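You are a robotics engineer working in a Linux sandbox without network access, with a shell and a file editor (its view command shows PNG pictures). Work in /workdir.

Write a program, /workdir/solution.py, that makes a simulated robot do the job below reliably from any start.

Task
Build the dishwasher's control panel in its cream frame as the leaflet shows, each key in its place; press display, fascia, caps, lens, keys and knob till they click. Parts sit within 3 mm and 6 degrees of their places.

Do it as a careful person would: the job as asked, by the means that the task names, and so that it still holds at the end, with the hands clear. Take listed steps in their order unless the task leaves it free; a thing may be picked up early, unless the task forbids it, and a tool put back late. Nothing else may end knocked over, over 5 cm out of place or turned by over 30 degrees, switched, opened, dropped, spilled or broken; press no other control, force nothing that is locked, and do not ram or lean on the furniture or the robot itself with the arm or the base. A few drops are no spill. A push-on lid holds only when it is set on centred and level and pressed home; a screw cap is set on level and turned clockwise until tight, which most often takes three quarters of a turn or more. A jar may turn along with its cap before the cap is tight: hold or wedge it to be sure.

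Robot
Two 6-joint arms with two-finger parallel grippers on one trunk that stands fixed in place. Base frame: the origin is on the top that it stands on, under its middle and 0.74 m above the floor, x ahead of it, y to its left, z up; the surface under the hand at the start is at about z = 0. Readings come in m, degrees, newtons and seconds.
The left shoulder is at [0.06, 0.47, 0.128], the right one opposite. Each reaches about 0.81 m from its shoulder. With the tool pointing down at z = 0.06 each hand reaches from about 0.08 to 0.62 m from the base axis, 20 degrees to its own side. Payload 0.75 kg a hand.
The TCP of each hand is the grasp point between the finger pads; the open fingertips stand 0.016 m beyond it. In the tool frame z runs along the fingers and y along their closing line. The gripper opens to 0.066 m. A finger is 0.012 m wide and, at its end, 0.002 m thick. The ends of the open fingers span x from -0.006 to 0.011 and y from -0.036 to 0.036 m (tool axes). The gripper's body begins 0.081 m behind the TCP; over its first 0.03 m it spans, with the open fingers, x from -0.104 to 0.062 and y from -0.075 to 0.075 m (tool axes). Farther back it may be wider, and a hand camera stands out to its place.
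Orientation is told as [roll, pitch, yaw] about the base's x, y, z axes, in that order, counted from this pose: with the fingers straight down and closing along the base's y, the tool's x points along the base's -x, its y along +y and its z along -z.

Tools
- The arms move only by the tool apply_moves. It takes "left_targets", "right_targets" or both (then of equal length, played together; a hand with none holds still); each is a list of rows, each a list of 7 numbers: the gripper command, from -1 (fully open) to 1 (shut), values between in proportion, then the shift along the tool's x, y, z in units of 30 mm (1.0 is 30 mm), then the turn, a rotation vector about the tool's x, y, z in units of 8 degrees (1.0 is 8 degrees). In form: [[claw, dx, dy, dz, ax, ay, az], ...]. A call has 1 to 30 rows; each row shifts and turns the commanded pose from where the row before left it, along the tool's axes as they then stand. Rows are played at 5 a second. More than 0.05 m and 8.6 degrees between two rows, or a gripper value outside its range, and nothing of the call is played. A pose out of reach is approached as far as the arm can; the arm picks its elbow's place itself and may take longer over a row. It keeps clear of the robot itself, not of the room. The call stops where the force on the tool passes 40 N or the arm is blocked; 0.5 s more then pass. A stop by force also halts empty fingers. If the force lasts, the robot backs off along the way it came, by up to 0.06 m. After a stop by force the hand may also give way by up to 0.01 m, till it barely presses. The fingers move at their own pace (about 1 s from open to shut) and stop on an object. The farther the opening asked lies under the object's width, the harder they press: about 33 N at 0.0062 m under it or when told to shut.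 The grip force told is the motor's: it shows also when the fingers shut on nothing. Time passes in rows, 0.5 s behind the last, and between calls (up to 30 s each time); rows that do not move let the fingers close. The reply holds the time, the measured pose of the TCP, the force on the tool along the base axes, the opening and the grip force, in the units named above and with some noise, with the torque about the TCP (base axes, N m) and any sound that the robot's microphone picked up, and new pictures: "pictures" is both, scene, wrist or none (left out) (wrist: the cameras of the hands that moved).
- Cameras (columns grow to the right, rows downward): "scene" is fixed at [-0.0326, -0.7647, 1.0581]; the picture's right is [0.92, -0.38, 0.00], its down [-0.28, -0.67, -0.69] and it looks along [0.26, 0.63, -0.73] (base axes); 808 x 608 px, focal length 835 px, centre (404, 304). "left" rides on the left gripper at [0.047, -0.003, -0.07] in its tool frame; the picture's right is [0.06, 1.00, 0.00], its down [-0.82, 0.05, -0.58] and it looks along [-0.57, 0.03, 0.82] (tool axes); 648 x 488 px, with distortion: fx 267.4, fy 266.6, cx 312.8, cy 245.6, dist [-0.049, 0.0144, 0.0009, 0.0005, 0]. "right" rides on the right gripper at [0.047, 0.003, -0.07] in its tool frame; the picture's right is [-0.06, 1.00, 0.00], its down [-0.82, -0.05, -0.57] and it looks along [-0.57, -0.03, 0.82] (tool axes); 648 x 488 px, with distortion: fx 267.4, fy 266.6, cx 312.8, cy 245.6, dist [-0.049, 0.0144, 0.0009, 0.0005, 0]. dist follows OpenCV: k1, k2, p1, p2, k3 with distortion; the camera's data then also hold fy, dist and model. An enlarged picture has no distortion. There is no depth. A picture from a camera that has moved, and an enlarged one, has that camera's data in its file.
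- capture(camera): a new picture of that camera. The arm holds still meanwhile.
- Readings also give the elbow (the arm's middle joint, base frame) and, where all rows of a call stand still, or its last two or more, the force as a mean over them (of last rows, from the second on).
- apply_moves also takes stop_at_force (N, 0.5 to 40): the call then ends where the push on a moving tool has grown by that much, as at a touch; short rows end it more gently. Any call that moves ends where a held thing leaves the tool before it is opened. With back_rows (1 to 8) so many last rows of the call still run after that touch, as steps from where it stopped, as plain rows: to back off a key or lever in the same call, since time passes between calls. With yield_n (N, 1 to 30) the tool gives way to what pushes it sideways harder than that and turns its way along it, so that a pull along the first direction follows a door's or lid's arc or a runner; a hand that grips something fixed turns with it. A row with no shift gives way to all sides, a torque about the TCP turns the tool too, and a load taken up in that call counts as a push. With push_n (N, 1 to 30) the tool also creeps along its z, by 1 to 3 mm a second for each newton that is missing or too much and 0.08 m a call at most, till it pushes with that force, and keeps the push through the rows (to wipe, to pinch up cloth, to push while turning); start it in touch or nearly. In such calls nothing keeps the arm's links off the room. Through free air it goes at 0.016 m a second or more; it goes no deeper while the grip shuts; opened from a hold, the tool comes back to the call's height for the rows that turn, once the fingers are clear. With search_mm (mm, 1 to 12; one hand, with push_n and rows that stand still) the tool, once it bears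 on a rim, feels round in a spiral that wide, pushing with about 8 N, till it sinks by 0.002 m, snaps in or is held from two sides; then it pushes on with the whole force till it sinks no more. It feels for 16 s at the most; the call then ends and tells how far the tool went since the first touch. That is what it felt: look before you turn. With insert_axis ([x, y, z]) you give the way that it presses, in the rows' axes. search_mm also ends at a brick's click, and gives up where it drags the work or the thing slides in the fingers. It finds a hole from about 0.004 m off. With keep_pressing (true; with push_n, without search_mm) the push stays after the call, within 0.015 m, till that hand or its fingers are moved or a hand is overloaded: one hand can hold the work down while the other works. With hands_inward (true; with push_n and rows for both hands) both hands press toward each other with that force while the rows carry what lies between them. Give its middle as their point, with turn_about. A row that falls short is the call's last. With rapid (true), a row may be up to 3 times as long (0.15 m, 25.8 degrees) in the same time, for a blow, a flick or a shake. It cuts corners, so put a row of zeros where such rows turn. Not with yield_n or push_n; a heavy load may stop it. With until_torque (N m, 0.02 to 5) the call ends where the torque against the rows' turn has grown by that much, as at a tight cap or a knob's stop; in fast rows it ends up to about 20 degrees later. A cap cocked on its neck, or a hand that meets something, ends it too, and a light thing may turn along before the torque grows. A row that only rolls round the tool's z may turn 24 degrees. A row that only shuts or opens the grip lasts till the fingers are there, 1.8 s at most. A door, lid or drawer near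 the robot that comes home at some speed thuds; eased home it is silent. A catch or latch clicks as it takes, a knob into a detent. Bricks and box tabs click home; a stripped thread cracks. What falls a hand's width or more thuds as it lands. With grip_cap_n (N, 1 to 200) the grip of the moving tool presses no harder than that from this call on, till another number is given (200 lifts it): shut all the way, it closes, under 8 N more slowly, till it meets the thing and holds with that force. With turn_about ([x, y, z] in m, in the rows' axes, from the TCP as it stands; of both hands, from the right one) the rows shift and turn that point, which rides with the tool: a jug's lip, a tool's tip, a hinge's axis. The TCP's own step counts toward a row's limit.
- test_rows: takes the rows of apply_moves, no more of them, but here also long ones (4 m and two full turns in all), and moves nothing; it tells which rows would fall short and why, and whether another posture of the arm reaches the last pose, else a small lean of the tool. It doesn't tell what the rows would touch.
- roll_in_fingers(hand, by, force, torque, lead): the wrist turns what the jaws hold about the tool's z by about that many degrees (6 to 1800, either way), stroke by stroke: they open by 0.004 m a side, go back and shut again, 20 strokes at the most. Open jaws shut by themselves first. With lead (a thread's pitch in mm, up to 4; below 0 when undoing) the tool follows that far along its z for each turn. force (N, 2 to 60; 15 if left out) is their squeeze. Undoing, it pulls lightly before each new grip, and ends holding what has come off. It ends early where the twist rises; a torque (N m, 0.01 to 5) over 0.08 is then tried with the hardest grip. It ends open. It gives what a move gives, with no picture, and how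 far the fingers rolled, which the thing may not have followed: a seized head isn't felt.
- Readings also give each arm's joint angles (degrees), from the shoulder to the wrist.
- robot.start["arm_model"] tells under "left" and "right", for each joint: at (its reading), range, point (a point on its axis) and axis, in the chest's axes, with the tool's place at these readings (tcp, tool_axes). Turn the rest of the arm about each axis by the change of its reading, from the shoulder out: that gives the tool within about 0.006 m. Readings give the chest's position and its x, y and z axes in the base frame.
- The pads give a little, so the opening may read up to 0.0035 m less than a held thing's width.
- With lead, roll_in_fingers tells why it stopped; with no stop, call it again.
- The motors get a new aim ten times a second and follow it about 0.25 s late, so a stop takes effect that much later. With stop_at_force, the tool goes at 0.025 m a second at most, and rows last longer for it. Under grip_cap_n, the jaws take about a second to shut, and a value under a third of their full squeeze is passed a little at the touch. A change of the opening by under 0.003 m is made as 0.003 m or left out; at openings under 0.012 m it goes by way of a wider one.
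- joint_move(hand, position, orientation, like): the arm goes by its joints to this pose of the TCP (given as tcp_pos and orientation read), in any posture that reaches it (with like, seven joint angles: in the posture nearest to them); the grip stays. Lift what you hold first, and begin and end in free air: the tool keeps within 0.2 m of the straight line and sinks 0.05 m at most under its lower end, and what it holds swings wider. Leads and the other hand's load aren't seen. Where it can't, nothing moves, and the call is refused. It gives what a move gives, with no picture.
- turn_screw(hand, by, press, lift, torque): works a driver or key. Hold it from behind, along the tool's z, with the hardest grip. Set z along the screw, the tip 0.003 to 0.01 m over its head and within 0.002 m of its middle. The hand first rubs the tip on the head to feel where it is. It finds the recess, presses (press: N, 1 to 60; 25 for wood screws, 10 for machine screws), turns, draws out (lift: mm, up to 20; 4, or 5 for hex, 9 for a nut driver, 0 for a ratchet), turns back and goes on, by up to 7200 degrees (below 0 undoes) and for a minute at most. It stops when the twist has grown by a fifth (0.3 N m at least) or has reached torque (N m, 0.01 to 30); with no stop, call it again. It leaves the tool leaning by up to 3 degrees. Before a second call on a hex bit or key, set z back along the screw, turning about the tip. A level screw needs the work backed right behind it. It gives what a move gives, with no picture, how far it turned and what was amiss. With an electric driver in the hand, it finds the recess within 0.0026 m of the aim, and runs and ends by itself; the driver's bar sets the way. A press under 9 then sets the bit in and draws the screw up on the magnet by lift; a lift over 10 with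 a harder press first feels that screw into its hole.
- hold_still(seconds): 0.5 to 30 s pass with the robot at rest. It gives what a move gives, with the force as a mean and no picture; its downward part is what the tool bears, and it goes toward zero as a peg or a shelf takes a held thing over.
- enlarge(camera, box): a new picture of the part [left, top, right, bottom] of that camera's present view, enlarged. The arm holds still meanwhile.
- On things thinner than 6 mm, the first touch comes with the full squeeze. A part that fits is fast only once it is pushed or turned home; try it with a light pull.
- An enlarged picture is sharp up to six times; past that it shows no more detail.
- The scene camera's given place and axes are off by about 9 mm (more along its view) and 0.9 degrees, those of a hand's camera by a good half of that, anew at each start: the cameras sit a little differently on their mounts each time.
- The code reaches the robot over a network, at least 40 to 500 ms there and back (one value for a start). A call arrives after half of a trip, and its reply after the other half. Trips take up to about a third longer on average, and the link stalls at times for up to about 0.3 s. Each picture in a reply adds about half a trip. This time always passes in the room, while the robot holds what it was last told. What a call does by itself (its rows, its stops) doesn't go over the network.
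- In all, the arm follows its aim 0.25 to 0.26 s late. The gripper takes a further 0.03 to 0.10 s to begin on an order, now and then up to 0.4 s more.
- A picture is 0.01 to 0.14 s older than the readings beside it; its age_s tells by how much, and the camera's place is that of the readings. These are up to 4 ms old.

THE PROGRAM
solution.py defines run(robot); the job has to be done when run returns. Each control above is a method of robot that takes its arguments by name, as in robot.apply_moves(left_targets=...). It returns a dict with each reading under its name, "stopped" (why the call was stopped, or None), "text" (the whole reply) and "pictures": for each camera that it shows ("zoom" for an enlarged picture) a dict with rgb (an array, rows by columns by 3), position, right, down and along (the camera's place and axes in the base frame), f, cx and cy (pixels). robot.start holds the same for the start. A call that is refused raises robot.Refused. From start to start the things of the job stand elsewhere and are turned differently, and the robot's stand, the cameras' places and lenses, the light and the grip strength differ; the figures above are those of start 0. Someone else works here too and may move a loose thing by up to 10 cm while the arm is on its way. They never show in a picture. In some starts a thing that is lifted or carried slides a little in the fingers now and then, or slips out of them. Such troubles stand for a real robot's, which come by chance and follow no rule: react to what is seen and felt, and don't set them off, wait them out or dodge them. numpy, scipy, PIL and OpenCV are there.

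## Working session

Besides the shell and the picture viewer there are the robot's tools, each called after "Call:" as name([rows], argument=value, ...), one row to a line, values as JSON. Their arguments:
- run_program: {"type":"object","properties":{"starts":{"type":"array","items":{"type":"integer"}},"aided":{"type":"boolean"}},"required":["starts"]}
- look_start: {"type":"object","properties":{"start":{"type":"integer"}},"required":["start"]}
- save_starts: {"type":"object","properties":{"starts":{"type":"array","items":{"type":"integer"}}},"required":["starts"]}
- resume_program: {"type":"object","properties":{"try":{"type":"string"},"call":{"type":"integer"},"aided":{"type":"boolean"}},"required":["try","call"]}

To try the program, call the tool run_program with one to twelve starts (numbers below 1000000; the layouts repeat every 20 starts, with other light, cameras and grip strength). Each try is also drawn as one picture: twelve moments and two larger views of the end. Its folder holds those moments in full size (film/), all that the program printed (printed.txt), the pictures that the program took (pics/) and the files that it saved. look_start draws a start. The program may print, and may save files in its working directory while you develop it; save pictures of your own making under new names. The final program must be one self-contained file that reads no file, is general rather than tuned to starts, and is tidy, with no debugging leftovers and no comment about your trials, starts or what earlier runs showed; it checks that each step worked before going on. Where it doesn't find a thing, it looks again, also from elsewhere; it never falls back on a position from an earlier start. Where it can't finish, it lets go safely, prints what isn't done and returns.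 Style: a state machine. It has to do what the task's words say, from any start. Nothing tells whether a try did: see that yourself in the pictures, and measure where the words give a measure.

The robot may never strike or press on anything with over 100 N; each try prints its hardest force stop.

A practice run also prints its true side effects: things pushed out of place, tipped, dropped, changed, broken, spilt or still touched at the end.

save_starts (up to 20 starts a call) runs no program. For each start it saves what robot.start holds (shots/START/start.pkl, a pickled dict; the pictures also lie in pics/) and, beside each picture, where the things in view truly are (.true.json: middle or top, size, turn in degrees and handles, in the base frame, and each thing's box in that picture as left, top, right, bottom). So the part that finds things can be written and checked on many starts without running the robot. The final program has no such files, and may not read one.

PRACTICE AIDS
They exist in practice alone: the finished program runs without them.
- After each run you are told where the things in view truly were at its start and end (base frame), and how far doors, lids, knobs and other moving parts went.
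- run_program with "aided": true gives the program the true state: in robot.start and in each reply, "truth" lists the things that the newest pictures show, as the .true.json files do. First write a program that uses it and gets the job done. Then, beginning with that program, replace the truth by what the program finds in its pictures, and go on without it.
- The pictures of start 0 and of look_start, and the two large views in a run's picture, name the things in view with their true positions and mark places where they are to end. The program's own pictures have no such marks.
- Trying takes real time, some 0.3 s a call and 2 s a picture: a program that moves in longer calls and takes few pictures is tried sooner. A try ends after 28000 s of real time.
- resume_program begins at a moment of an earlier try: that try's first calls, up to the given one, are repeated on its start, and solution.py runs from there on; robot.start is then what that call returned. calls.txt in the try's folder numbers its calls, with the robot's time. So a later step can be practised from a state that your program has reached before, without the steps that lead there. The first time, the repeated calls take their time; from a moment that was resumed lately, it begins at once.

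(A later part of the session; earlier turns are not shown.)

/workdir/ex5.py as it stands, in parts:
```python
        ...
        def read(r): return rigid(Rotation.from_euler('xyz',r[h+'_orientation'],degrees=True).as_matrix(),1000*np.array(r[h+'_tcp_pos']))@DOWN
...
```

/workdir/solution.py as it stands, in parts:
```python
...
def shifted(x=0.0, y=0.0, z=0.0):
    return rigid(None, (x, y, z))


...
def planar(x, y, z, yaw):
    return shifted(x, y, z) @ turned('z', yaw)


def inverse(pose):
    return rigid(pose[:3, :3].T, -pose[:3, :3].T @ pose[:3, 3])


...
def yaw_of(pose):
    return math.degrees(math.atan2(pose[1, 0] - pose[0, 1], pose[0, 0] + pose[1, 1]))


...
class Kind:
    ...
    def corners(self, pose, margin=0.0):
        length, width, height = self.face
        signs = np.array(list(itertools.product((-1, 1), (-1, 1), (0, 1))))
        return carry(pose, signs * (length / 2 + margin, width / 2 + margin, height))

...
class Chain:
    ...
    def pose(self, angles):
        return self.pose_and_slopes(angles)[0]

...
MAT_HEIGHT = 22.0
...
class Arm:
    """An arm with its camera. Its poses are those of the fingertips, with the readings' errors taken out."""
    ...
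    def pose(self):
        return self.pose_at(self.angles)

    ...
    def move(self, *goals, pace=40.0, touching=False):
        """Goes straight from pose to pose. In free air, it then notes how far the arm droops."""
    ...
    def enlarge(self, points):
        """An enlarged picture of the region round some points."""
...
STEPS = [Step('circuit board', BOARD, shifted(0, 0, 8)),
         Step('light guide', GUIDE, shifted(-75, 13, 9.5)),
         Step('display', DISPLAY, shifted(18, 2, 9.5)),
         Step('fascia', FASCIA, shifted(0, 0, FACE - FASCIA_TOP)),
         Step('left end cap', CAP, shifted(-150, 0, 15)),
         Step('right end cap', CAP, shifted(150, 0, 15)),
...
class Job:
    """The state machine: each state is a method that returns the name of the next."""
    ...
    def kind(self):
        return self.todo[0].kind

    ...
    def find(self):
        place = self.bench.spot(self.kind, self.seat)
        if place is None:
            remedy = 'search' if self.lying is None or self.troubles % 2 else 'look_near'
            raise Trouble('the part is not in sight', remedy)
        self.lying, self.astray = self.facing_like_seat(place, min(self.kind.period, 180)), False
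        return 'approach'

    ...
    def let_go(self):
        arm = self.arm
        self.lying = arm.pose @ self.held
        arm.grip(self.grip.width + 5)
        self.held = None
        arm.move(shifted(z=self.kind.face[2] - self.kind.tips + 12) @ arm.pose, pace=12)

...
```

View /tmp/end036.png

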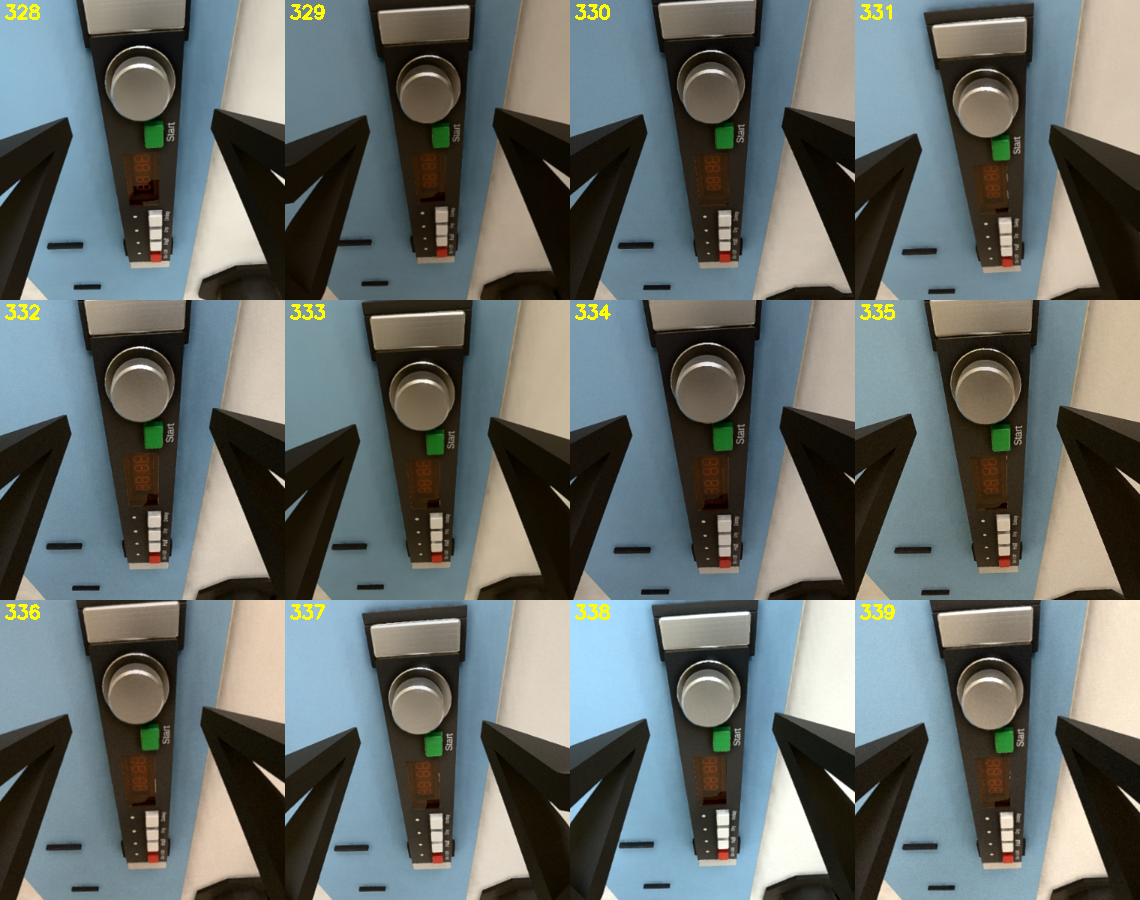

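Call:
run_program(starts=[322,340,341,342,343,344,345,346,347,348,350,351])

```text
start 322: the program ran to its end; ended at 1276 s after 699 calls; force stops 0; side effects: none; picture: runs/037_start322/film.png
truly, at the start (base frame, m): circuit board middle [0.408, 0.205, 0.05], turned -90.0 degrees; light guide middle [0.323, 0.33, 0.028], turned -90.0 degrees; dial ring middle [0.485, -0.215, 0.025], turned -90.0 degrees; display module middle [0.323, 0.22, 0.028], turned -90.0 degrees; panel fascia middle [0.408, -0.235, 0.032], turned -90.0 degrees; end cap middle [0.408, 0.38, 0.031], turned -90.0 degrees; end cap middle [0.408, -0.41, 0.031], turned -90.0 degrees; display lens middle [0.481, 0.285, 0.027], turned -90.0 degrees; power key middle [0.323, -0.37, 0.029], turned -90.0 degrees; option key middle [0.323, -0.22, 0.029], turned -90.0 degrees; option key middle [0.323, -0.32, 0.029], turned -90.0 degrees; option key middle [0.323, -0.42, 0.029], turned -90.0 degrees; start key middle [0.323, -0.27, 0.029], turned -90.0 degrees; programme knob middle [0.485, -0.305, 0.031], turned -90.0 degrees; panel frame middle [0.278, -0.015, 0.033], turned -90.0 degrees; panel kit board middle [0.363, -0.015, 0.016], turned -90.0 degrees
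truly, at the end (base frame, m): circuit board middle [0.278, -0.016, 0.05], turned -90.0 degrees; dial ring middle [0.278, -0.126, 0.057], turned -88.0 degrees; panel fascia middle [0.278, -0.015, 0.049], turned -90.0 degrees; end cap middle [0.278, 0.135, 0.046], turned -90.0 degrees; end cap middle [0.278, -0.166, 0.046], turned -90.0 degrees; display lens middle [0.28, -0.033, 0.052], turned -90.0 degrees; power key middle [0.269, 0.104, 0.054], turned -90.0 degrees; option key middle [0.269, 0.073, 0.054], turned -89.0 degrees; option key middle [0.269, 0.047, 0.054], turned -90.0 degrees; option key middle [0.269, 0.021, 0.054], turned -90.0 degrees; start key middle [0.269, -0.085, 0.054], turned -90.0 degrees; programme knob middle [0.278, -0.126, 0.07], turned -90.0 degrees
circuit board: it is not down in its place
light guide: it may have slid in the fingers
fascia: it did not go in
The panel is built.

start 340: the program ran to its end; ended at 1042 s after 601 calls; force stops 0; side effects: none; picture: runs/037_start340/film.png
truly, at the start (base frame, m): circuit board middle [0.408, 0.305, 0.05], turned -90.0 degrees; light guide middle [0.323, 0.43, 0.028], turned -90.0 degrees; dial ring middle [0.485, -0.115, 0.025], turned -90.0 degrees; display module middle [0.323, 0.32, 0.028], turned -90.0 degrees; panel fascia middle [0.408, -0.135, 0.032], turned -90.0 degrees; end cap middle [0.408, 0.48, 0.031], turned -90.0 degrees; end cap middle [0.408, -0.31, 0.031], turned -90.0 degrees; power key middle [0.323, -0.27, 0.029], turned -90.0 degrees; option key middle [0.323, -0.12, 0.029], turned -90.0 degrees; option key middle [0.323, -0.22, 0.029], turned -90.0 degrees; option key middle [0.323, -0.32, 0.029], turned -90.0 degrees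; start key middle [0.323, -0.17, 0.029], turned -90.0 degrees; programme knob middle [0.485, -0.205, 0.031], turned -90.0 degrees; panel frame middle [0.278, 0.085, 0.033], turned -90.0 degrees; panel kit board middle [0.363, 0.085, 0.016], turned -90.0 degrees; panel leaflet middle [0.643, 0.097, 0.133], turned -88.0 degrees
truly, at the end (base frame, m): circuit board middle [0.278, 0.084, 0.05], turned -90.0 degrees; dial ring middle [0.278, -0.026, 0.057], turned -90.0 degrees; panel fascia middle [0.278, 0.085, 0.049], turned -90.0 degrees; end cap middle [0.278, 0.235, 0.046], turned -90.0 degrees; end cap middle [0.278, -0.066, 0.046], turned -90.0 degrees; display lens middle [0.28, 0.067, 0.052], turned -90.0 degrees; power key middle [0.269, 0.204, 0.054], turned -90.0 degrees; option key middle [0.269, 0.173, 0.054], turned -90.0 degrees; option key middle [0.269, 0.147, 0.054], turned -90.0 degrees; option key middle [0.269, 0.121, 0.054], turned -90.0 degrees; start key middle [0.269, 0.015, 0.054], turned -90.0 degrees; programme knob middle [0.278, -0.026, 0.07], turned -90.0 degrees; panel frame middle [0.278, 0.085, 0.033], turned -90.0 degrees; panel kit board middle [0.363, 0.085, 0.016], turned -90.0 degrees
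right end cap: the part is not where it was seen
The panel is built.

start 341: the program ran to its end; ended at 1084 s after 588 calls; force stops 0; side effects: none; picture: runs/037_start341/film.png
truly, at the start (base frame, m): circuit board middle [0.408, 0.255, 0.05], turned -90.0 degrees; light guide middle [0.323, 0.38, 0.028], turned -90.0 degrees; dial ring middle [0.485, -0.165, 0.025], turned -90.0 degrees; display module middle [0.323, 0.27, 0.028], turned -90.0 degrees; panel fascia middle [0.408, -0.185, 0.032], turned -90.0 degrees; end cap middle [0.408, 0.43, 0.031], turned -90.0 degrees; end cap middle [0.408, -0.36, 0.031], turned -90.0 degrees; power key middle [0.323, -0.32, 0.029], turned -90.0 degrees; option key middle [0.323, -0.17, 0.029], turned -90.0 degrees; option key middle [0.323, -0.27, 0.029], turned -90.0 degrees; option key middle [0.323, -0.37, 0.029], turned -90.0 degrees; start key middle [0.323, -0.22, 0.029], turned -90.0 degrees; programme knob middle [0.485, -0.255, 0.031], turned -90.0 degrees; panel frame middle [0.278, 0.035, 0.033], turned -90.0 degrees; panel kit board middle [0.363, 0.035, 0.016], turned -90.0 degrees; panel leaflet middle [0.643, 0.025, 0.133], turned -91.0 degrees
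truly, at the end (base frame, m): circuit board middle [0.277, 0.035, 0.05], turned -90.0 degrees; dial ring middle [0.277, -0.076, 0.057], turned -88.0 degrees; panel fascia middle [0.278, 0.035, 0.049], turned -90.0 degrees; end cap middle [0.277, 0.185, 0.046], turned -90.0 degrees; end cap middle [0.278, -0.115, 0.046], turned -90.0 degrees; display lens middle [0.28, 0.017, 0.052], turned -90.0 degrees; power key middle [0.269, 0.154, 0.054], turned -90.0 degrees; option key middle [0.269, 0.123, 0.054], turned -91.0 degrees; option key middle [0.269, 0.097, 0.054], turned -90.0 degrees; option key middle [0.269, 0.071, 0.054], turned -90.0 degrees; start key middle [0.268, -0.035, 0.054], turned -90.0 degrees; programme knob middle [0.277, -0.075, 0.07], turned -92.0 degrees
The panel is built.

start 342: the program ran to its end; ended at 887 s after 566 calls; force stops 0; side effects: none; picture: runs/037_start342/film.png
truly, at the start (base frame, m): circuit board middle [0.408, 0.205, 0.05], turned -90.0 degrees; light guide middle [0.323, 0.33, 0.028], turned -90.0 degrees; dial ring middle [0.485, -0.215, 0.025], turned -90.0 degrees; display module middle [0.323, 0.22, 0.028], turned -90.0 degrees; panel fascia middle [0.408, -0.235, 0.032], turned -90.0 degrees; end cap middle [0.408, 0.38, 0.031], turned -90.0 degrees; end cap middle [0.408, -0.41, 0.031], turned -90.0 degrees; display lens middle [0.481, 0.285, 0.027], turned -90.0 degrees; power key middle [0.323, -0.37, 0.029], turned -90.0 degrees; option key middle [0.323, -0.22, 0.029], turned -90.0 degrees; option key middle [0.323, -0.32, 0.029], turned -90.0 degrees; option key middle [0.323, -0.42, 0.029], turned -90.0 degrees; start key middle [0.323, -0.27, 0.029], turned -90.0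 degrees; programme knob middle [0.485, -0.305, 0.031], turned -90.0 degrees; panel frame middle [0.278, -0.015, 0.033], turned -90.0 degrees; panel kit board middle [0.363, -0.015, 0.016], turned -90.0 degrees
truly, at the end (base frame, m): circuit board middle [0.278, -0.016, 0.05], turned -90.0 degrees; dial ring middle [0.278, -0.126, 0.057], turned -88.0 degrees; panel fascia middle [0.278, -0.016, 0.049], turned -90.0 degrees; end cap middle [0.278, 0.135, 0.046], turned -90.0 degrees; end cap middle [0.278, -0.166, 0.046], turned -90.0 degrees; display lens middle [0.28, -0.034, 0.052], turned -90.0 degrees; power key middle [0.269, 0.103, 0.054], turned -90.0 degrees; option key middle [0.269, 0.072, 0.054], turned -90.0 degrees; option key middle [0.269, 0.046, 0.054], turned -90.0 degrees; option key middle [0.269, 0.02, 0.054], turned -90.0 degrees; start key middle [0.269, -0.086, 0.054], turned -90.0 degrees; programme knob middle [0.278, -0.126, 0.07], turned -97.0 degrees
light guide: it may have slid in the fingers
lens: stopped in row 13 (left hand): the held thing left the tool
dial ring: it did not go in
The panel is built.

start 343: the program ran to its end; ended at 1030 s after 615 calls; force stops 0; side effects: none; picture: runs/037_start343/film.png
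truly, at the start (base frame, m): circuit board middle [0.408, 0.255, 0.05], turned -90.0 degrees; light guide middle [0.323, 0.38, 0.028], turned -90.0 degrees; dial ring middle [0.485, -0.165, 0.025], turned -90.0 degrees; display module middle [0.323, 0.27, 0.028], turned -90.0 degrees; panel fascia middle [0.408, -0.185, 0.032], turned -90.0 degrees; end cap middle [0.408, 0.43, 0.031], turned -90.0 degrees; end cap middle [0.408, -0.36, 0.031], turned -90.0 degrees; display lens middle [0.481, 0.335, 0.027], turned -90.0 degrees; power key middle [0.323, -0.32, 0.029], turned -90.0 degrees; option key middle [0.323, -0.17, 0.029], turned -90.0 degrees; option key middle [0.323, -0.27, 0.029], turned -90.0 degrees; option key middle [0.323, -0.37, 0.029], turned -90.0 degrees; start key middle [0.323, -0.22, 0.029], turned -90.0 degrees; programme knob middle [0.485, -0.255, 0.031], turned -90.0 degrees; panel frame middle [0.278, 0.035, 0.033], turned -90.0 degrees; panel kit board middle [0.363, 0.035, 0.016], turned -90.0 degrees
truly, at the end (base frame, m): circuit board middle [0.278, 0.034, 0.05], turned -90.0 degrees; dial ring middle [0.278, -0.076, 0.057], turned -90.0 degrees; panel fascia middle [0.278, 0.035, 0.049], turned -90.0 degrees; end cap middle [0.278, 0.185, 0.046], turned -90.0 degrees; end cap middle [0.278, -0.115, 0.046], turned -90.0 degrees; display lens middle [0.28, 0.017, 0.052], turned -90.0 degrees; power key middle [0.269, 0.154, 0.054], turned -90.0 degrees; option key middle [0.269, 0.123, 0.054], turned -90.0 degrees; option key middle [0.269, 0.097, 0.054], turned -90.0 degrees; option key middle [0.269, 0.071, 0.054], turned -90.0 degrees; start key middle [0.269, -0.035, 0.054], turned -90.0 degrees; programme knob middle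 [0.277, -0.076, 0.07], turned -90.0 degrees
circuit board: stopped in row 11 (left hand): the held thing left the tool
circuit board: stopped in row 6 (left hand): the held thing left the tool
The panel is built.

start 344: the program ran to its end; ended at 1165 s after 589 calls; force stops 0; side effects: none; picture: runs/037_start344/film.png
truly, at the start (base frame, m): circuit board middle [0.408, 0.255, 0.05], turned -90.0 degrees; light guide middle [0.323, 0.38, 0.028], turned -90.0 degrees; dial ring middle [0.485, -0.165, 0.025], turned -90.0 degrees; display module middle [0.323, 0.27, 0.028], turned -90.0 degrees; panel fascia middle [0.408, -0.185, 0.032], turned -90.0 degrees; end cap middle [0.408, 0.43, 0.031], turned -90.0 degrees; end cap middle [0.408, -0.36, 0.031], turned -90.0 degrees; display lens middle [0.481, 0.335, 0.027], turned -90.0 degrees; power key middle [0.323, -0.32, 0.029], turned -90.0 degrees; option key middle [0.323, -0.17, 0.029], turned -90.0 degrees; option key middle [0.323, -0.27, 0.029], turned -90.0 degrees; option key middle [0.323, -0.37, 0.029], turned -90.0 degrees; start key middle [0.323, -0.22, 0.029], turned -90.0 degrees; programme knob middle [0.485, -0.255, 0.031], turned -90.0 degrees; panel frame middle [0.278, 0.035, 0.033], turned -90.0 degrees; panel kit board middle [0.363, 0.035, 0.016], turned -90.0 degrees
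truly, at the end (base frame, m): circuit board middle [0.278, 0.034, 0.05], turned -90.0 degrees; dial ring middle [0.278, -0.076, 0.057], turned -91.0 degrees; panel fascia middle [0.278, 0.035, 0.049], turned -90.0 degrees; end cap middle [0.278, 0.185, 0.046], turned -89.0 degrees; end cap middle [0.278, -0.116, 0.046], turned -90.0 degrees; display lens middle [0.28, 0.017, 0.052], turned -90.0 degrees; power key middle [0.269, 0.154, 0.054], turned -90.0 degrees; option key middle [0.269, 0.123, 0.054], turned -90.0 degrees; option key middle [0.269, 0.097, 0.054], turned -90.0 degrees; option key middle [0.269, 0.071, 0.054], turned -90.0 degrees; start key middle [0.269, -0.035, 0.054], turned -90.0 degrees; programme knob middle [0.278, -0.076, 0.07], turned -90.0 degrees
The panel is built.

start 345: the program ran to its end; ended at 1005 s after 618 calls; force stops 0; side effects: none; picture: runs/037_start345/film.png
truly, at the start (base frame, m): circuit board middle [0.408, 0.305, 0.05], turned -90.0 degrees; light guide middle [0.323, 0.43, 0.028], turned -90.0 degrees; dial ring middle [0.485, -0.115, 0.025], turned -90.0 degrees; display module middle [0.323, 0.32, 0.028], turned -90.0 degrees; panel fascia middle [0.408, -0.135, 0.032], turned -90.0 degrees; end cap middle [0.408, 0.48, 0.031], turned -90.0 degrees; end cap middle [0.408, -0.31, 0.031], turned -90.0 degrees; display lens middle [0.481, 0.385, 0.027], turned -90.0 degrees; power key middle [0.323, -0.27, 0.029], turned -90.0 degrees; option key middle [0.323, -0.12, 0.029], turned -90.0 degrees; option key middle [0.323, -0.22, 0.029], turned -90.0 degrees; option key middle [0.323, -0.32, 0.029], turned -90.0 degrees; start key middle [0.323, -0.17, 0.029], turned -90.0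 degrees; programme knob middle [0.485, -0.205, 0.031], turned -90.0 degrees; panel frame middle [0.278, 0.085, 0.033], turned -90.0 degrees; panel kit board middle [0.363, 0.085, 0.016], turned -90.0 degrees
truly, at the end (base frame, m): circuit board middle [0.277, 0.084, 0.05], turned -90.0 degrees; dial ring middle [0.277, -0.026, 0.057], turned -90.0 degrees; panel fascia middle [0.277, 0.085, 0.049], turned -90.0 degrees; end cap middle [0.278, 0.235, 0.046], turned -90.0 degrees; end cap middle [0.277, -0.066, 0.046], turned -90.0 degrees; display lens middle [0.279, 0.067, 0.052], turned -90.0 degrees; power key middle [0.268, 0.204, 0.054], turned -90.0 degrees; option key middle [0.268, 0.173, 0.054], turned -90.0 degrees; option key middle [0.268, 0.147, 0.054], turned -90.0 degrees; option key middle [0.268, 0.121, 0.054], turned -90.0 degrees; start key middle [0.268, 0.015, 0.054], turned -90.0 degrees; programme knob middle [0.277, -0.026, 0.07], turned -90.0 degrees; panel frame middle [0.277, 0.085, 0.033], turned -90.0 degrees; panel kit board middle [0.363, 0.085, 0.016], turned -90.0 degrees
The panel is built.

start 346: the program ran to its end; ended at 1069 s after 557 calls; force stops 0; side effects: none; picture: runs/037_start346/film.png
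truly, at the start (base frame, m): circuit board middle [0.408, 0.255, 0.05], turned -90.0 degrees; light guide middle [0.323, 0.38, 0.028], turned -90.0 degrees; dial ring middle [0.485, -0.165, 0.025], turned -90.0 degrees; display module middle [0.323, 0.27, 0.028], turned -90.0 degrees; panel fascia middle [0.408, -0.185, 0.032], turned -90.0 degrees; end cap middle [0.408, 0.43, 0.031], turned -90.0 degrees; end cap middle [0.408, -0.36, 0.031], turned -90.0 degrees; display lens middle [0.481, 0.335, 0.027], turned -90.0 degrees; power key middle [0.323, -0.32, 0.029], turned -90.0 degrees; option key middle [0.323, -0.17, 0.029], turned -90.0 degrees; option key middle [0.323, -0.27, 0.029], turned -90.0 degrees; option key middle [0.323, -0.37, 0.029], turned -90.0 degrees; start key middle [0.323, -0.22, 0.029], turned -90.0 degrees; programme knob middle [0.485, -0.255, 0.031], turned -90.0 degrees; panel frame middle [0.278, 0.035, 0.033], turned -90.0 degrees; panel kit board middle [0.363, 0.035, 0.016], turned -90.0 degrees
truly, at the end (base frame, m): circuit board middle [0.278, 0.035, 0.05], turned -90.0 degrees; dial ring middle [0.277, -0.075, 0.057], turned -90.0 degrees; panel fascia middle [0.278, 0.035, 0.049], turned -90.0 degrees; end cap middle [0.278, 0.185, 0.046], turned -90.0 degrees; end cap middle [0.278, -0.115, 0.046], turned -90.0 degrees; display lens middle [0.28, 0.017, 0.052], turned -90.0 degrees; power key middle [0.268, 0.154, 0.054], turned -90.0 degrees; option key middle [0.268, 0.123, 0.054], turned -90.0 degrees; option key middle [0.268, 0.097, 0.054], turned -90.0 degrees; option key middle [0.268, 0.071, 0.054], turned -91.0 degrees; start key middle [0.269, -0.035, 0.054], turned -90.0 degrees; programme knob middle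 [0.277, -0.075, 0.07], turned -90.0 degrees
fascia: the part is not where it was seen
The panel is built.

start 347: the program ran to its end; ended at 1143 s after 600 calls; force stops 0; side effects: none; picture: runs/037_start347/film.png
truly, at the start (base frame, m): circuit board middle [0.408, 0.305, 0.05], turned -90.0 degrees; light guide middle [0.323, 0.43, 0.028], turned -90.0 degrees; dial ring middle [0.485, -0.115, 0.025], turned -90.0 degrees; display module middle [0.323, 0.32, 0.028], turned -90.0 degrees; panel fascia middle [0.408, -0.135, 0.032], turned -90.0 degrees; end cap middle [0.408, 0.48, 0.031], turned -90.0 degrees; end cap middle [0.408, -0.31, 0.031], turned -90.0 degrees; display lens middle [0.481, 0.385, 0.027], turned -90.0 degrees; power key middle [0.323, -0.27, 0.029], turned -90.0 degrees; option key middle [0.323, -0.12, 0.029], turned -90.0 degrees; option key middle [0.323, -0.22, 0.029], turned -90.0 degrees; option key middle [0.323, -0.32, 0.029], turned -90.0 degrees; start key middle [0.323, -0.17, 0.029], turned -90.0 degrees; programme knob middle [0.485, -0.205, 0.031], turned -90.0 degrees; panel frame middle [0.278, 0.085, 0.033], turned -90.0 degrees; panel kit board middle [0.363, 0.085, 0.016], turned -90.0 degrees
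truly, at the end (base frame, m): circuit board middle [0.278, 0.085, 0.05], turned -90.0 degrees; dial ring middle [0.277, -0.026, 0.057], turned -78.0 degrees; panel fascia middle [0.277, 0.085, 0.049], turned -90.0 degrees; end cap middle [0.277, 0.235, 0.046], turned -89.0 degrees; end cap middle [0.278, -0.066, 0.046], turned -90.0 degrees; display lens middle [0.279, 0.067, 0.052], turned -90.0 degrees; power key middle [0.268, 0.204, 0.054], turned -90.0 degrees; option key middle [0.268, 0.173, 0.054], turned -90.0 degrees; option key middle [0.268, 0.147, 0.054], turned -90.0 degrees; option key middle [0.268, 0.121, 0.054], turned -90.0 degrees; start key middle [0.268, 0.015, 0.054], turned -90.0 degrees; programme knob middle [0.277, -0.025, 0.07], turned -90.0 degrees; panel frame middle [0.277, 0.085, 0.033], turned -90.0 degrees; panel kit board middle [0.363, 0.085, 0.016], turned -90.0 degrees
right end cap: the part is not where it was seen
The panel is built.

start 348: the program ran to its end; ended at 1010 s after 627 calls; force stops 0; side effects: none; picture: runs/037_start348/film.png
truly, at the start (base frame, m): circuit board middle [0.408, 0.305, 0.05], turned -90.0 degrees; light guide middle [0.323, 0.43, 0.028], turned -90.0 degrees; dial ring middle [0.485, -0.115, 0.025], turned -90.0 degrees; display module middle [0.323, 0.32, 0.028], turned -90.0 degrees; panel fascia middle [0.408, -0.135, 0.032], turned -90.0 degrees; end cap middle [0.408, 0.48, 0.031], turned -90.0 degrees; end cap middle [0.408, -0.31, 0.031], turned -90.0 degrees; display lens middle [0.481, 0.385, 0.027], turned -90.0 degrees; power key middle [0.323, -0.27, 0.029], turned -90.0 degrees; option key middle [0.323, -0.12, 0.029], turned -90.0 degrees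; option key middle [0.323, -0.22, 0.029], turned -90.0 degrees; option key middle [0.323, -0.32, 0.029], turned -90.0 degrees; start key middle [0.323, -0.17, 0.029], turned -90.0 degrees; programme knob middle [0.485, -0.205, 0.031], turned -90.0 degrees; panel frame middle [0.278, 0.085, 0.033], turned -90.0 degrees; panel kit board middle [0.363, 0.085, 0.016], turned -90.0 degrees
truly, at the end (base frame, m): circuit board middle [0.278, 0.085, 0.05], turned -90.0 degrees; dial ring middle [0.278, -0.026, 0.057], turned -90.0 degrees; panel fascia middle [0.278, 0.085, 0.049], turned -90.0 degrees; end cap middle [0.278, 0.235, 0.046], turned -90.0 degrees; end cap middle [0.278, -0.066, 0.046], turned -90.0 degrees; display lens middle [0.28, 0.067, 0.052], turned -90.0 degrees; power key middle [0.269, 0.204, 0.054], turned -90.0 degrees; option key middle [0.269, 0.173, 0.054], turned -90.0 degrees; option key middle [0.269, 0.147, 0.054], turned -90.0 degrees; option key middle [0.269, 0.121, 0.054], turned -90.0 degrees; start key middle [0.269, 0.015, 0.054], turned -90.0 degrees; programme knob middle [0.278, -0.025, 0.07], turned -90.0 degrees; panel frame middle [0.278, 0.085, 0.033], turned -90.0 degrees; panel kit board middle [0.363, 0.085, 0.016], turned -90.0 degrees
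display: it may have slid in the fingers
The panel is built.

start 350: the program ran to its end; ended at 980 s after 613 calls; force stops 0; side effects: none; picture: runs/037_start350/film.png
truly, at the start (base frame, m): circuit board middle [0.408, 0.205, 0.05], turned -90.0 degrees; light guide middle [0.323, 0.33, 0.028], turned -90.0 degrees; dial ring middle [0.485, -0.215, 0.025], turned -90.0 degrees; display module middle [0.323, 0.22, 0.028], turned -90.0 degrees; panel fascia middle [0.408, -0.235, 0.032], turned -90.0 degrees; end cap middle [0.408, 0.38, 0.031], turned -90.0 degrees; end cap middle [0.408, -0.41, 0.031], turned -90.0 degrees; display lens middle [0.481, 0.285, 0.027], turned -90.0 degrees; power key middle [0.323, -0.37, 0.029], turned -90.0 degrees; option key middle [0.323, -0.22, 0.029], turned -90.0 degrees; option key middle [0.323, -0.32, 0.029], turned -90.0 degrees; option key middle [0.323, -0.42, 0.029], turned -90.0 degrees; start key middle [0.323, -0.27, 0.029], turned -90.0 degrees; programme knob middle [0.485, -0.305, 0.031], turned -90.0 degrees; panel frame middle [0.278, -0.015, 0.033], turned -90.0 degrees; panel kit board middle [0.363, -0.015, 0.016], turned -90.0 degrees
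truly, at the end (base frame, m): circuit board middle [0.278, -0.016, 0.05], turned -90.0 degrees; dial ring middle [0.278, -0.126, 0.057], turned -87.0 degrees; panel fascia middle [0.278, -0.016, 0.049], turned -90.0 degrees; end cap middle [0.278, 0.135, 0.046], turned -90.0 degrees; end cap middle [0.279, -0.166, 0.046], turned -89.0 degrees; display lens middle [0.28, -0.034, 0.052], turned -90.0 degrees; power key middle [0.269, 0.103, 0.054], turned -90.0 degrees; option key middle [0.269, 0.072, 0.054], turned -90.0 degrees; option key middle [0.269, 0.046, 0.054], turned -90.0 degrees; option key middle [0.269, 0.02, 0.054], turned -90.0 degrees; start key middle [0.269, -0.086, 0.054], turned -90.0 degrees; programme knob middle [0.278, -0.126, 0.07], turned -90.0 degrees
display: it stands on something
dial ring: it does not seem to sit in its place
The panel is built.

start 351: the program ran to its end; ended at 986 s after 558 calls; force stops 0; side effects: none; picture: runs/037_start351/film.png
truly, at the start (base frame, m): circuit board middle [0.408, 0.205, 0.05], turned -90.0 degrees; light guide middle [0.323, 0.33, 0.028], turned -90.0 degrees; dial ring middle [0.485, -0.215, 0.025], turned -90.0 degrees; display module middle [0.323, 0.22, 0.028], turned -90.0 degrees; panel fascia middle [0.408, -0.235, 0.032], turned -90.0 degrees; end cap middle [0.408, 0.38, 0.031], turned -90.0 degrees; end cap middle [0.408, -0.41, 0.031], turned -90.0 degrees; display lens middle [0.481, 0.285, 0.027], turned -90.0 degrees; power key middle [0.323, -0.37, 0.029], turned -90.0 degrees; option key middle [0.323, -0.22, 0.029], turned -90.0 degrees; option key middle [0.323, -0.32, 0.029], turned -90.0 degrees; option key middle [0.323, -0.42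, 0.029], turned -90.0 degrees; start key middle [0.323, -0.27, 0.029], turned -90.0 degrees; programme knob middle [0.485, -0.305, 0.031], turned -90.0 degrees; panel frame middle [0.278, -0.015, 0.033], turned -90.0 degrees; panel kit board middle [0.363, -0.015, 0.016], turned -90.0 degrees
truly, at the end (base frame, m): circuit board middle [0.277, -0.016, 0.05], turned -90.0 degrees; dial ring middle [0.277, -0.126, 0.057], turned -90.0 degrees; panel fascia middle [0.278, -0.016, 0.049], turned -90.0 degrees; end cap middle [0.278, 0.134, 0.046], turned -90.0 degrees; end cap middle [0.278, -0.166, 0.046], turned -90.0 degrees; display lens middle [0.28, -0.034, 0.052], turned -91.0 degrees; power key middle [0.269, 0.103, 0.054], turned -90.0 degrees; option key middle [0.269, 0.072, 0.054], turned -90.0 degrees; option key middle [0.269, 0.046, 0.054], turned -91.0 degrees; option key middle [0.269, 0.02, 0.054], turned -89.0 degrees; start key middle [0.269, -0.086, 0.054], turned -90.0 degrees; programme knob middle [0.277, -0.126, 0.07], turned -90.0 degrees
light guide: the part is not where it was seen
light guide: it may have slid in the fingers
The panel is built.
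```

```bash
cd /workdir && md5sum solution.py bak/final_036.py && cat > exp_spin.py <<'E'

# ======================= experiment: where does a round part spin?
NAME={'dial ring':'dial ring','knob':'programme knob'}
OUT=open('spin.txt','w'); E=dict(n=0); TR=[None]
_c=Arm._call
def _call(a,control,**k):
    r=_c(a,control,**k)
    if r.get('truth') and r.get('pictures'): TR[0]=r['truth']
    return r
Arm._call=_call
def tyaw(J,look=True):
    if look: J.arm.enlarge(J.kind.corners(J.lying,15))
    t=[t for t in TR[0] if t['name']==NAME[J.kind.name]]
    return (t[0]['yaw'],1000*np.array(t[0]['centre'][:2])) if t else (float('nan'),np.zeros(2))
_g=Job.grasp
def grasp(J):
    E['before']=tyaw(J,False); r=_g(J); return r
Job.grasp=grasp
_gr=Arm.grip
def grip(a,o):
    if o==0: E['open']=tyaw(JJ[0])
    _gr(a,o)
Arm.grip=grip
def bring(J):
    a=J.arm; start=a.pose; gy=yaw_of(inverse(J.bench.frame)@start@J.held); y1=tyaw(J)
    a.move(shifted(z=35)@start,shifted(-40,0,35)@start,pace=25); J.lying=a.pose@J.held; y2=tyaw(J); op=a.opening
    a.move(shifted(z=35)@start,shifted(z=8)@start,pace=25); a.move(shifted(z=-1.5)@start,pace=8,touching=True); J.let_go()
    y0,p0=E['before']
    print(J.kind.name[-4:],'hand %.1f'%gy,'part',y0+90,'down',E['open'][0]-y0,'grip',y1[0]-E['open'][0],'lift',y2[0]-y1[0],'shift %.1f %.1f'%tuple(y1[1]-p0),'open %.1f'%op,file=OUT,flush=True)
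    E['n']+=1
    J.lying=planar(*J.lying[:2,3],MAT_HEIGHT,yaw_of(J.seat)+(0,5,10,15,-5,-10,-15,0)[E['n']%8]); J.troubles=0
    if E['n']%24: return 'approach'
    J.todo.pop(0); J.lying=None
    return 'find' if J.todo else 'park'
Job.bring=bring
JJ=[None]
def run(robot):
    J=JJ[0]=Job(robot); J.todo=STEPS[-2:]; J.run()
E
cat bak/final_036.py exp_spin.py > solution.py; python3 - <<'E'
import glob,re
for f in sorted(glob.glob('runs/0*/log.txt')):
    t=open(f).read(); i=t.find('FIND knob')
    if i<0 or 'ADVANCE knob' not in t: continue
    m=re.findall(r'TRUE .* yaw (\S+) tilt',t[i:t.find('ADVANCE knob')])
    if m and abs(float(m[-1]))>6: print(f[5:-8],'knob clicked at spin',m[-1])
E
```

```text
82e3f7a598fabd07ee46f3e95a50eb3a  solution.py
82e3f7a598fabd07ee46f3e95a50eb3a  bak/final_036.py
021_start24 knob clicked at spin 9.0
021_start27 knob clicked at spin 13.0
024_start29 knob clicked at spin 7.0
028_start223 knob clicked at spin -7.0
```

Call:
run_program(starts=[347,342,314], aided=true)

```text
start 347: the program ran to its end; ended at 1458 s after 922 calls; force stops 0; side effects: none; picture: runs/038_start347/film.png
truly, at the start (base frame, m): circuit board middle [0.408, 0.305, 0.05], turned -90.0 degrees; light guide middle [0.323, 0.43, 0.028], turned -90.0 degrees; dial ring middle [0.485, -0.115, 0.025], turned -90.0 degrees; display module middle [0.323, 0.32, 0.028], turned -90.0 degrees; panel fascia middle [0.408, -0.135, 0.032], turned -90.0 degrees; end cap middle [0.408, 0.48, 0.031], turned -90.0 degrees; end cap middle [0.408, -0.31, 0.031], turned -90.0 degrees; display lens middle [0.481, 0.385, 0.027], turned -90.0 degrees; power key middle [0.323, -0.27, 0.029], turned -90.0 degrees; option key middle [0.323, -0.12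, 0.029], turned -90.0 degrees; option key middle [0.323, -0.22, 0.029], turned -90.0 degrees; option key middle [0.323, -0.32, 0.029], turned -90.0 degrees; start key middle [0.323, -0.17, 0.029], turned -90.0 degrees; programme knob middle [0.485, -0.205, 0.031], turned -90.0 degrees; panel frame middle [0.278, 0.085, 0.033], turned -90.0 degrees; panel kit board middle [0.363, 0.085, 0.016], turned -90.0 degrees
truly, at the end (base frame, m): circuit board middle [0.408, 0.305, 0.05], turned -90.0 degrees; light guide middle [0.323, 0.43, 0.028], turned -90.0 degrees; dial ring middle [0.489, -0.101, 0.025], turned -90.0 degrees; display module middle [0.323, 0.32, 0.028], turned -90.0 degrees; panel fascia middle [0.408, -0.135, 0.032], turned -90.0 degrees; end cap middle [0.408, 0.48, 0.031], turned -90.0 degrees; end cap middle [0.408, -0.31, 0.031], turned -90.0 degrees; display lens middle [0.481, 0.385, 0.027], turned -90.0 degrees; power key middle [0.323, -0.27, 0.029], turned -90.0 degrees; option key middle [0.323, -0.12, 0.029], turned -90.0 degrees; option key middle [0.323, -0.22, 0.029], turned -90.0 degrees; option key middle [0.323, -0.32, 0.029], turned -90.0 degrees; start key middle [0.323, -0.17, 0.029], turned -90.0 degrees; programme knob middle [0.498, -0.205, 0.031], turned -94.0 degrees; panel frame middle [0.278, 0.085, 0.033], turned -90.0 degrees; panel kit board middle [0.363, 0.085, 0.016], turned -90.0 degrees
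The panel is built.

start 342: the program ran to its end; ended at 1183 s after 914 calls; force stops 0; side effects: none; picture: runs/038_start342/film.png
truly, at the start (base frame, m): circuit board middle [0.408, 0.205, 0.05], turned -90.0 degrees; light guide middle [0.323, 0.33, 0.028], turned -90.0 degrees; dial ring middle [0.485, -0.215, 0.025], turned -90.0 degrees; display module middle [0.323, 0.22, 0.028], turned -90.0 degrees; panel fascia middle [0.408, -0.235, 0.032], turned -90.0 degrees; end cap middle [0.408, 0.38, 0.031], turned -90.0 degrees; end cap middle [0.408, -0.41, 0.031], turned -90.0 degrees; display lens middle [0.481, 0.285, 0.027], turned -90.0 degrees; power key middle [0.323, -0.37, 0.029], turned -90.0 degrees; option key middle [0.323, -0.22, 0.029], turned -90.0 degrees; option key middle [0.323, -0.32, 0.029], turned -90.0 degrees; option key middle [0.323, -0.42, 0.029], turned -90.0 degrees; start key middle [0.323, -0.27, 0.029], turned -90.0 degrees; programme knob middle [0.485, -0.305, 0.031], turned -90.0 degrees; panel frame middle [0.278, -0.015, 0.033], turned -90.0 degrees; panel kit board middle [0.363, -0.015, 0.016], turned -90.0 degrees
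truly, at the end (base frame, m): circuit board middle [0.408, 0.205, 0.05], turned -90.0 degrees; light guide middle [0.323, 0.33, 0.028], turned -90.0 degrees; dial ring middle [0.485, -0.215, 0.025], turned -90.0 degrees; display module middle [0.323, 0.22, 0.028], turned -90.0 degrees; panel fascia middle [0.408, -0.235, 0.032], turned -90.0 degrees; end cap middle [0.408, 0.38, 0.031], turned -90.0 degrees; end cap middle [0.408, -0.41, 0.031], turned -90.0 degrees; display lens middle [0.481, 0.285, 0.027], turned -90.0 degrees; power key middle [0.323, -0.37, 0.029], turned -90.0 degrees; option key middle [0.323, -0.22, 0.029], turned -90.0 degrees; option key middle [0.323, -0.32, 0.029], turned -90.0 degrees; option key middle [0.323, -0.42, 0.029], turned -90.0 degrees; start key middle [0.323, -0.27, 0.029], turned -90.0 degrees; programme knob middle [0.48, -0.302, 0.031], turned -93.0 degrees
The panel is built.

start 314: the program ran to its end; ended at 1401 s after 888 calls; force stops 0; side effects: none; picture: runs/038_start314/film.png
truly, at the start (base frame, m): circuit board middle [0.408, 0.255, 0.05], turned -90.0 degrees; light guide middle [0.323, 0.38, 0.028], turned -90.0 degrees; dial ring middle [0.485, -0.165, 0.025], turned -90.0 degrees; display module middle [0.323, 0.27, 0.028], turned -90.0 degrees; panel fascia middle [0.408, -0.185, 0.032], turned -90.0 degrees; end cap middle [0.408, 0.43, 0.031], turned -90.0 degrees; end cap middle [0.408, -0.36, 0.031], turned -90.0 degrees; display lens middle [0.481, 0.335, 0.027], turned -90.0 degrees; power key middle [0.323, -0.32, 0.029], turned -90.0 degrees; option key middle [0.323, -0.17, 0.029], turned -90.0 degrees; option key middle [0.323, -0.27, 0.029], turned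 -90.0 degrees; option key middle [0.323, -0.37, 0.029], turned -90.0 degrees; start key middle [0.323, -0.22, 0.029], turned -90.0 degrees; programme knob middle [0.485, -0.255, 0.031], turned -90.0 degrees; panel frame middle [0.278, 0.035, 0.033], turned -90.0 degrees; panel kit board middle [0.363, 0.035, 0.016], turned -90.0 degrees
truly, at the end (base frame, m): circuit board middle [0.408, 0.255, 0.05], turned -90.0 degrees; light guide middle [0.323, 0.38, 0.028], turned -90.0 degrees; dial ring middle [0.489, -0.101, 0.025], turned -87.0 degrees; display module middle [0.323, 0.27, 0.028], turned -90.0 degrees; panel fascia middle [0.408, -0.185, 0.032], turned -90.0 degrees; end cap middle [0.408, 0.43, 0.031], turned -90.0 degrees; end cap middle [0.408, -0.36, 0.031], turned -90.0 degrees; display lens middle [0.481, 0.335, 0.027], turned -90.0 degrees; power key middle [0.323, -0.32, 0.029], turned -90.0 degrees; option key middle [0.323, -0.17, 0.029], turned -90.0 degrees; option key middle [0.323, -0.27, 0.029], turned -90.0 degrees; option key middle [0.323, -0.37, 0.029], turned -90.0 degrees; start key middle [0.323, -0.22, 0.029], turned -90.0 degrees; programme knob middle [0.509, -0.245, 0.031], turned -83.0 degrees
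dial ring: the part is not where it was seen
The panel is built.
```

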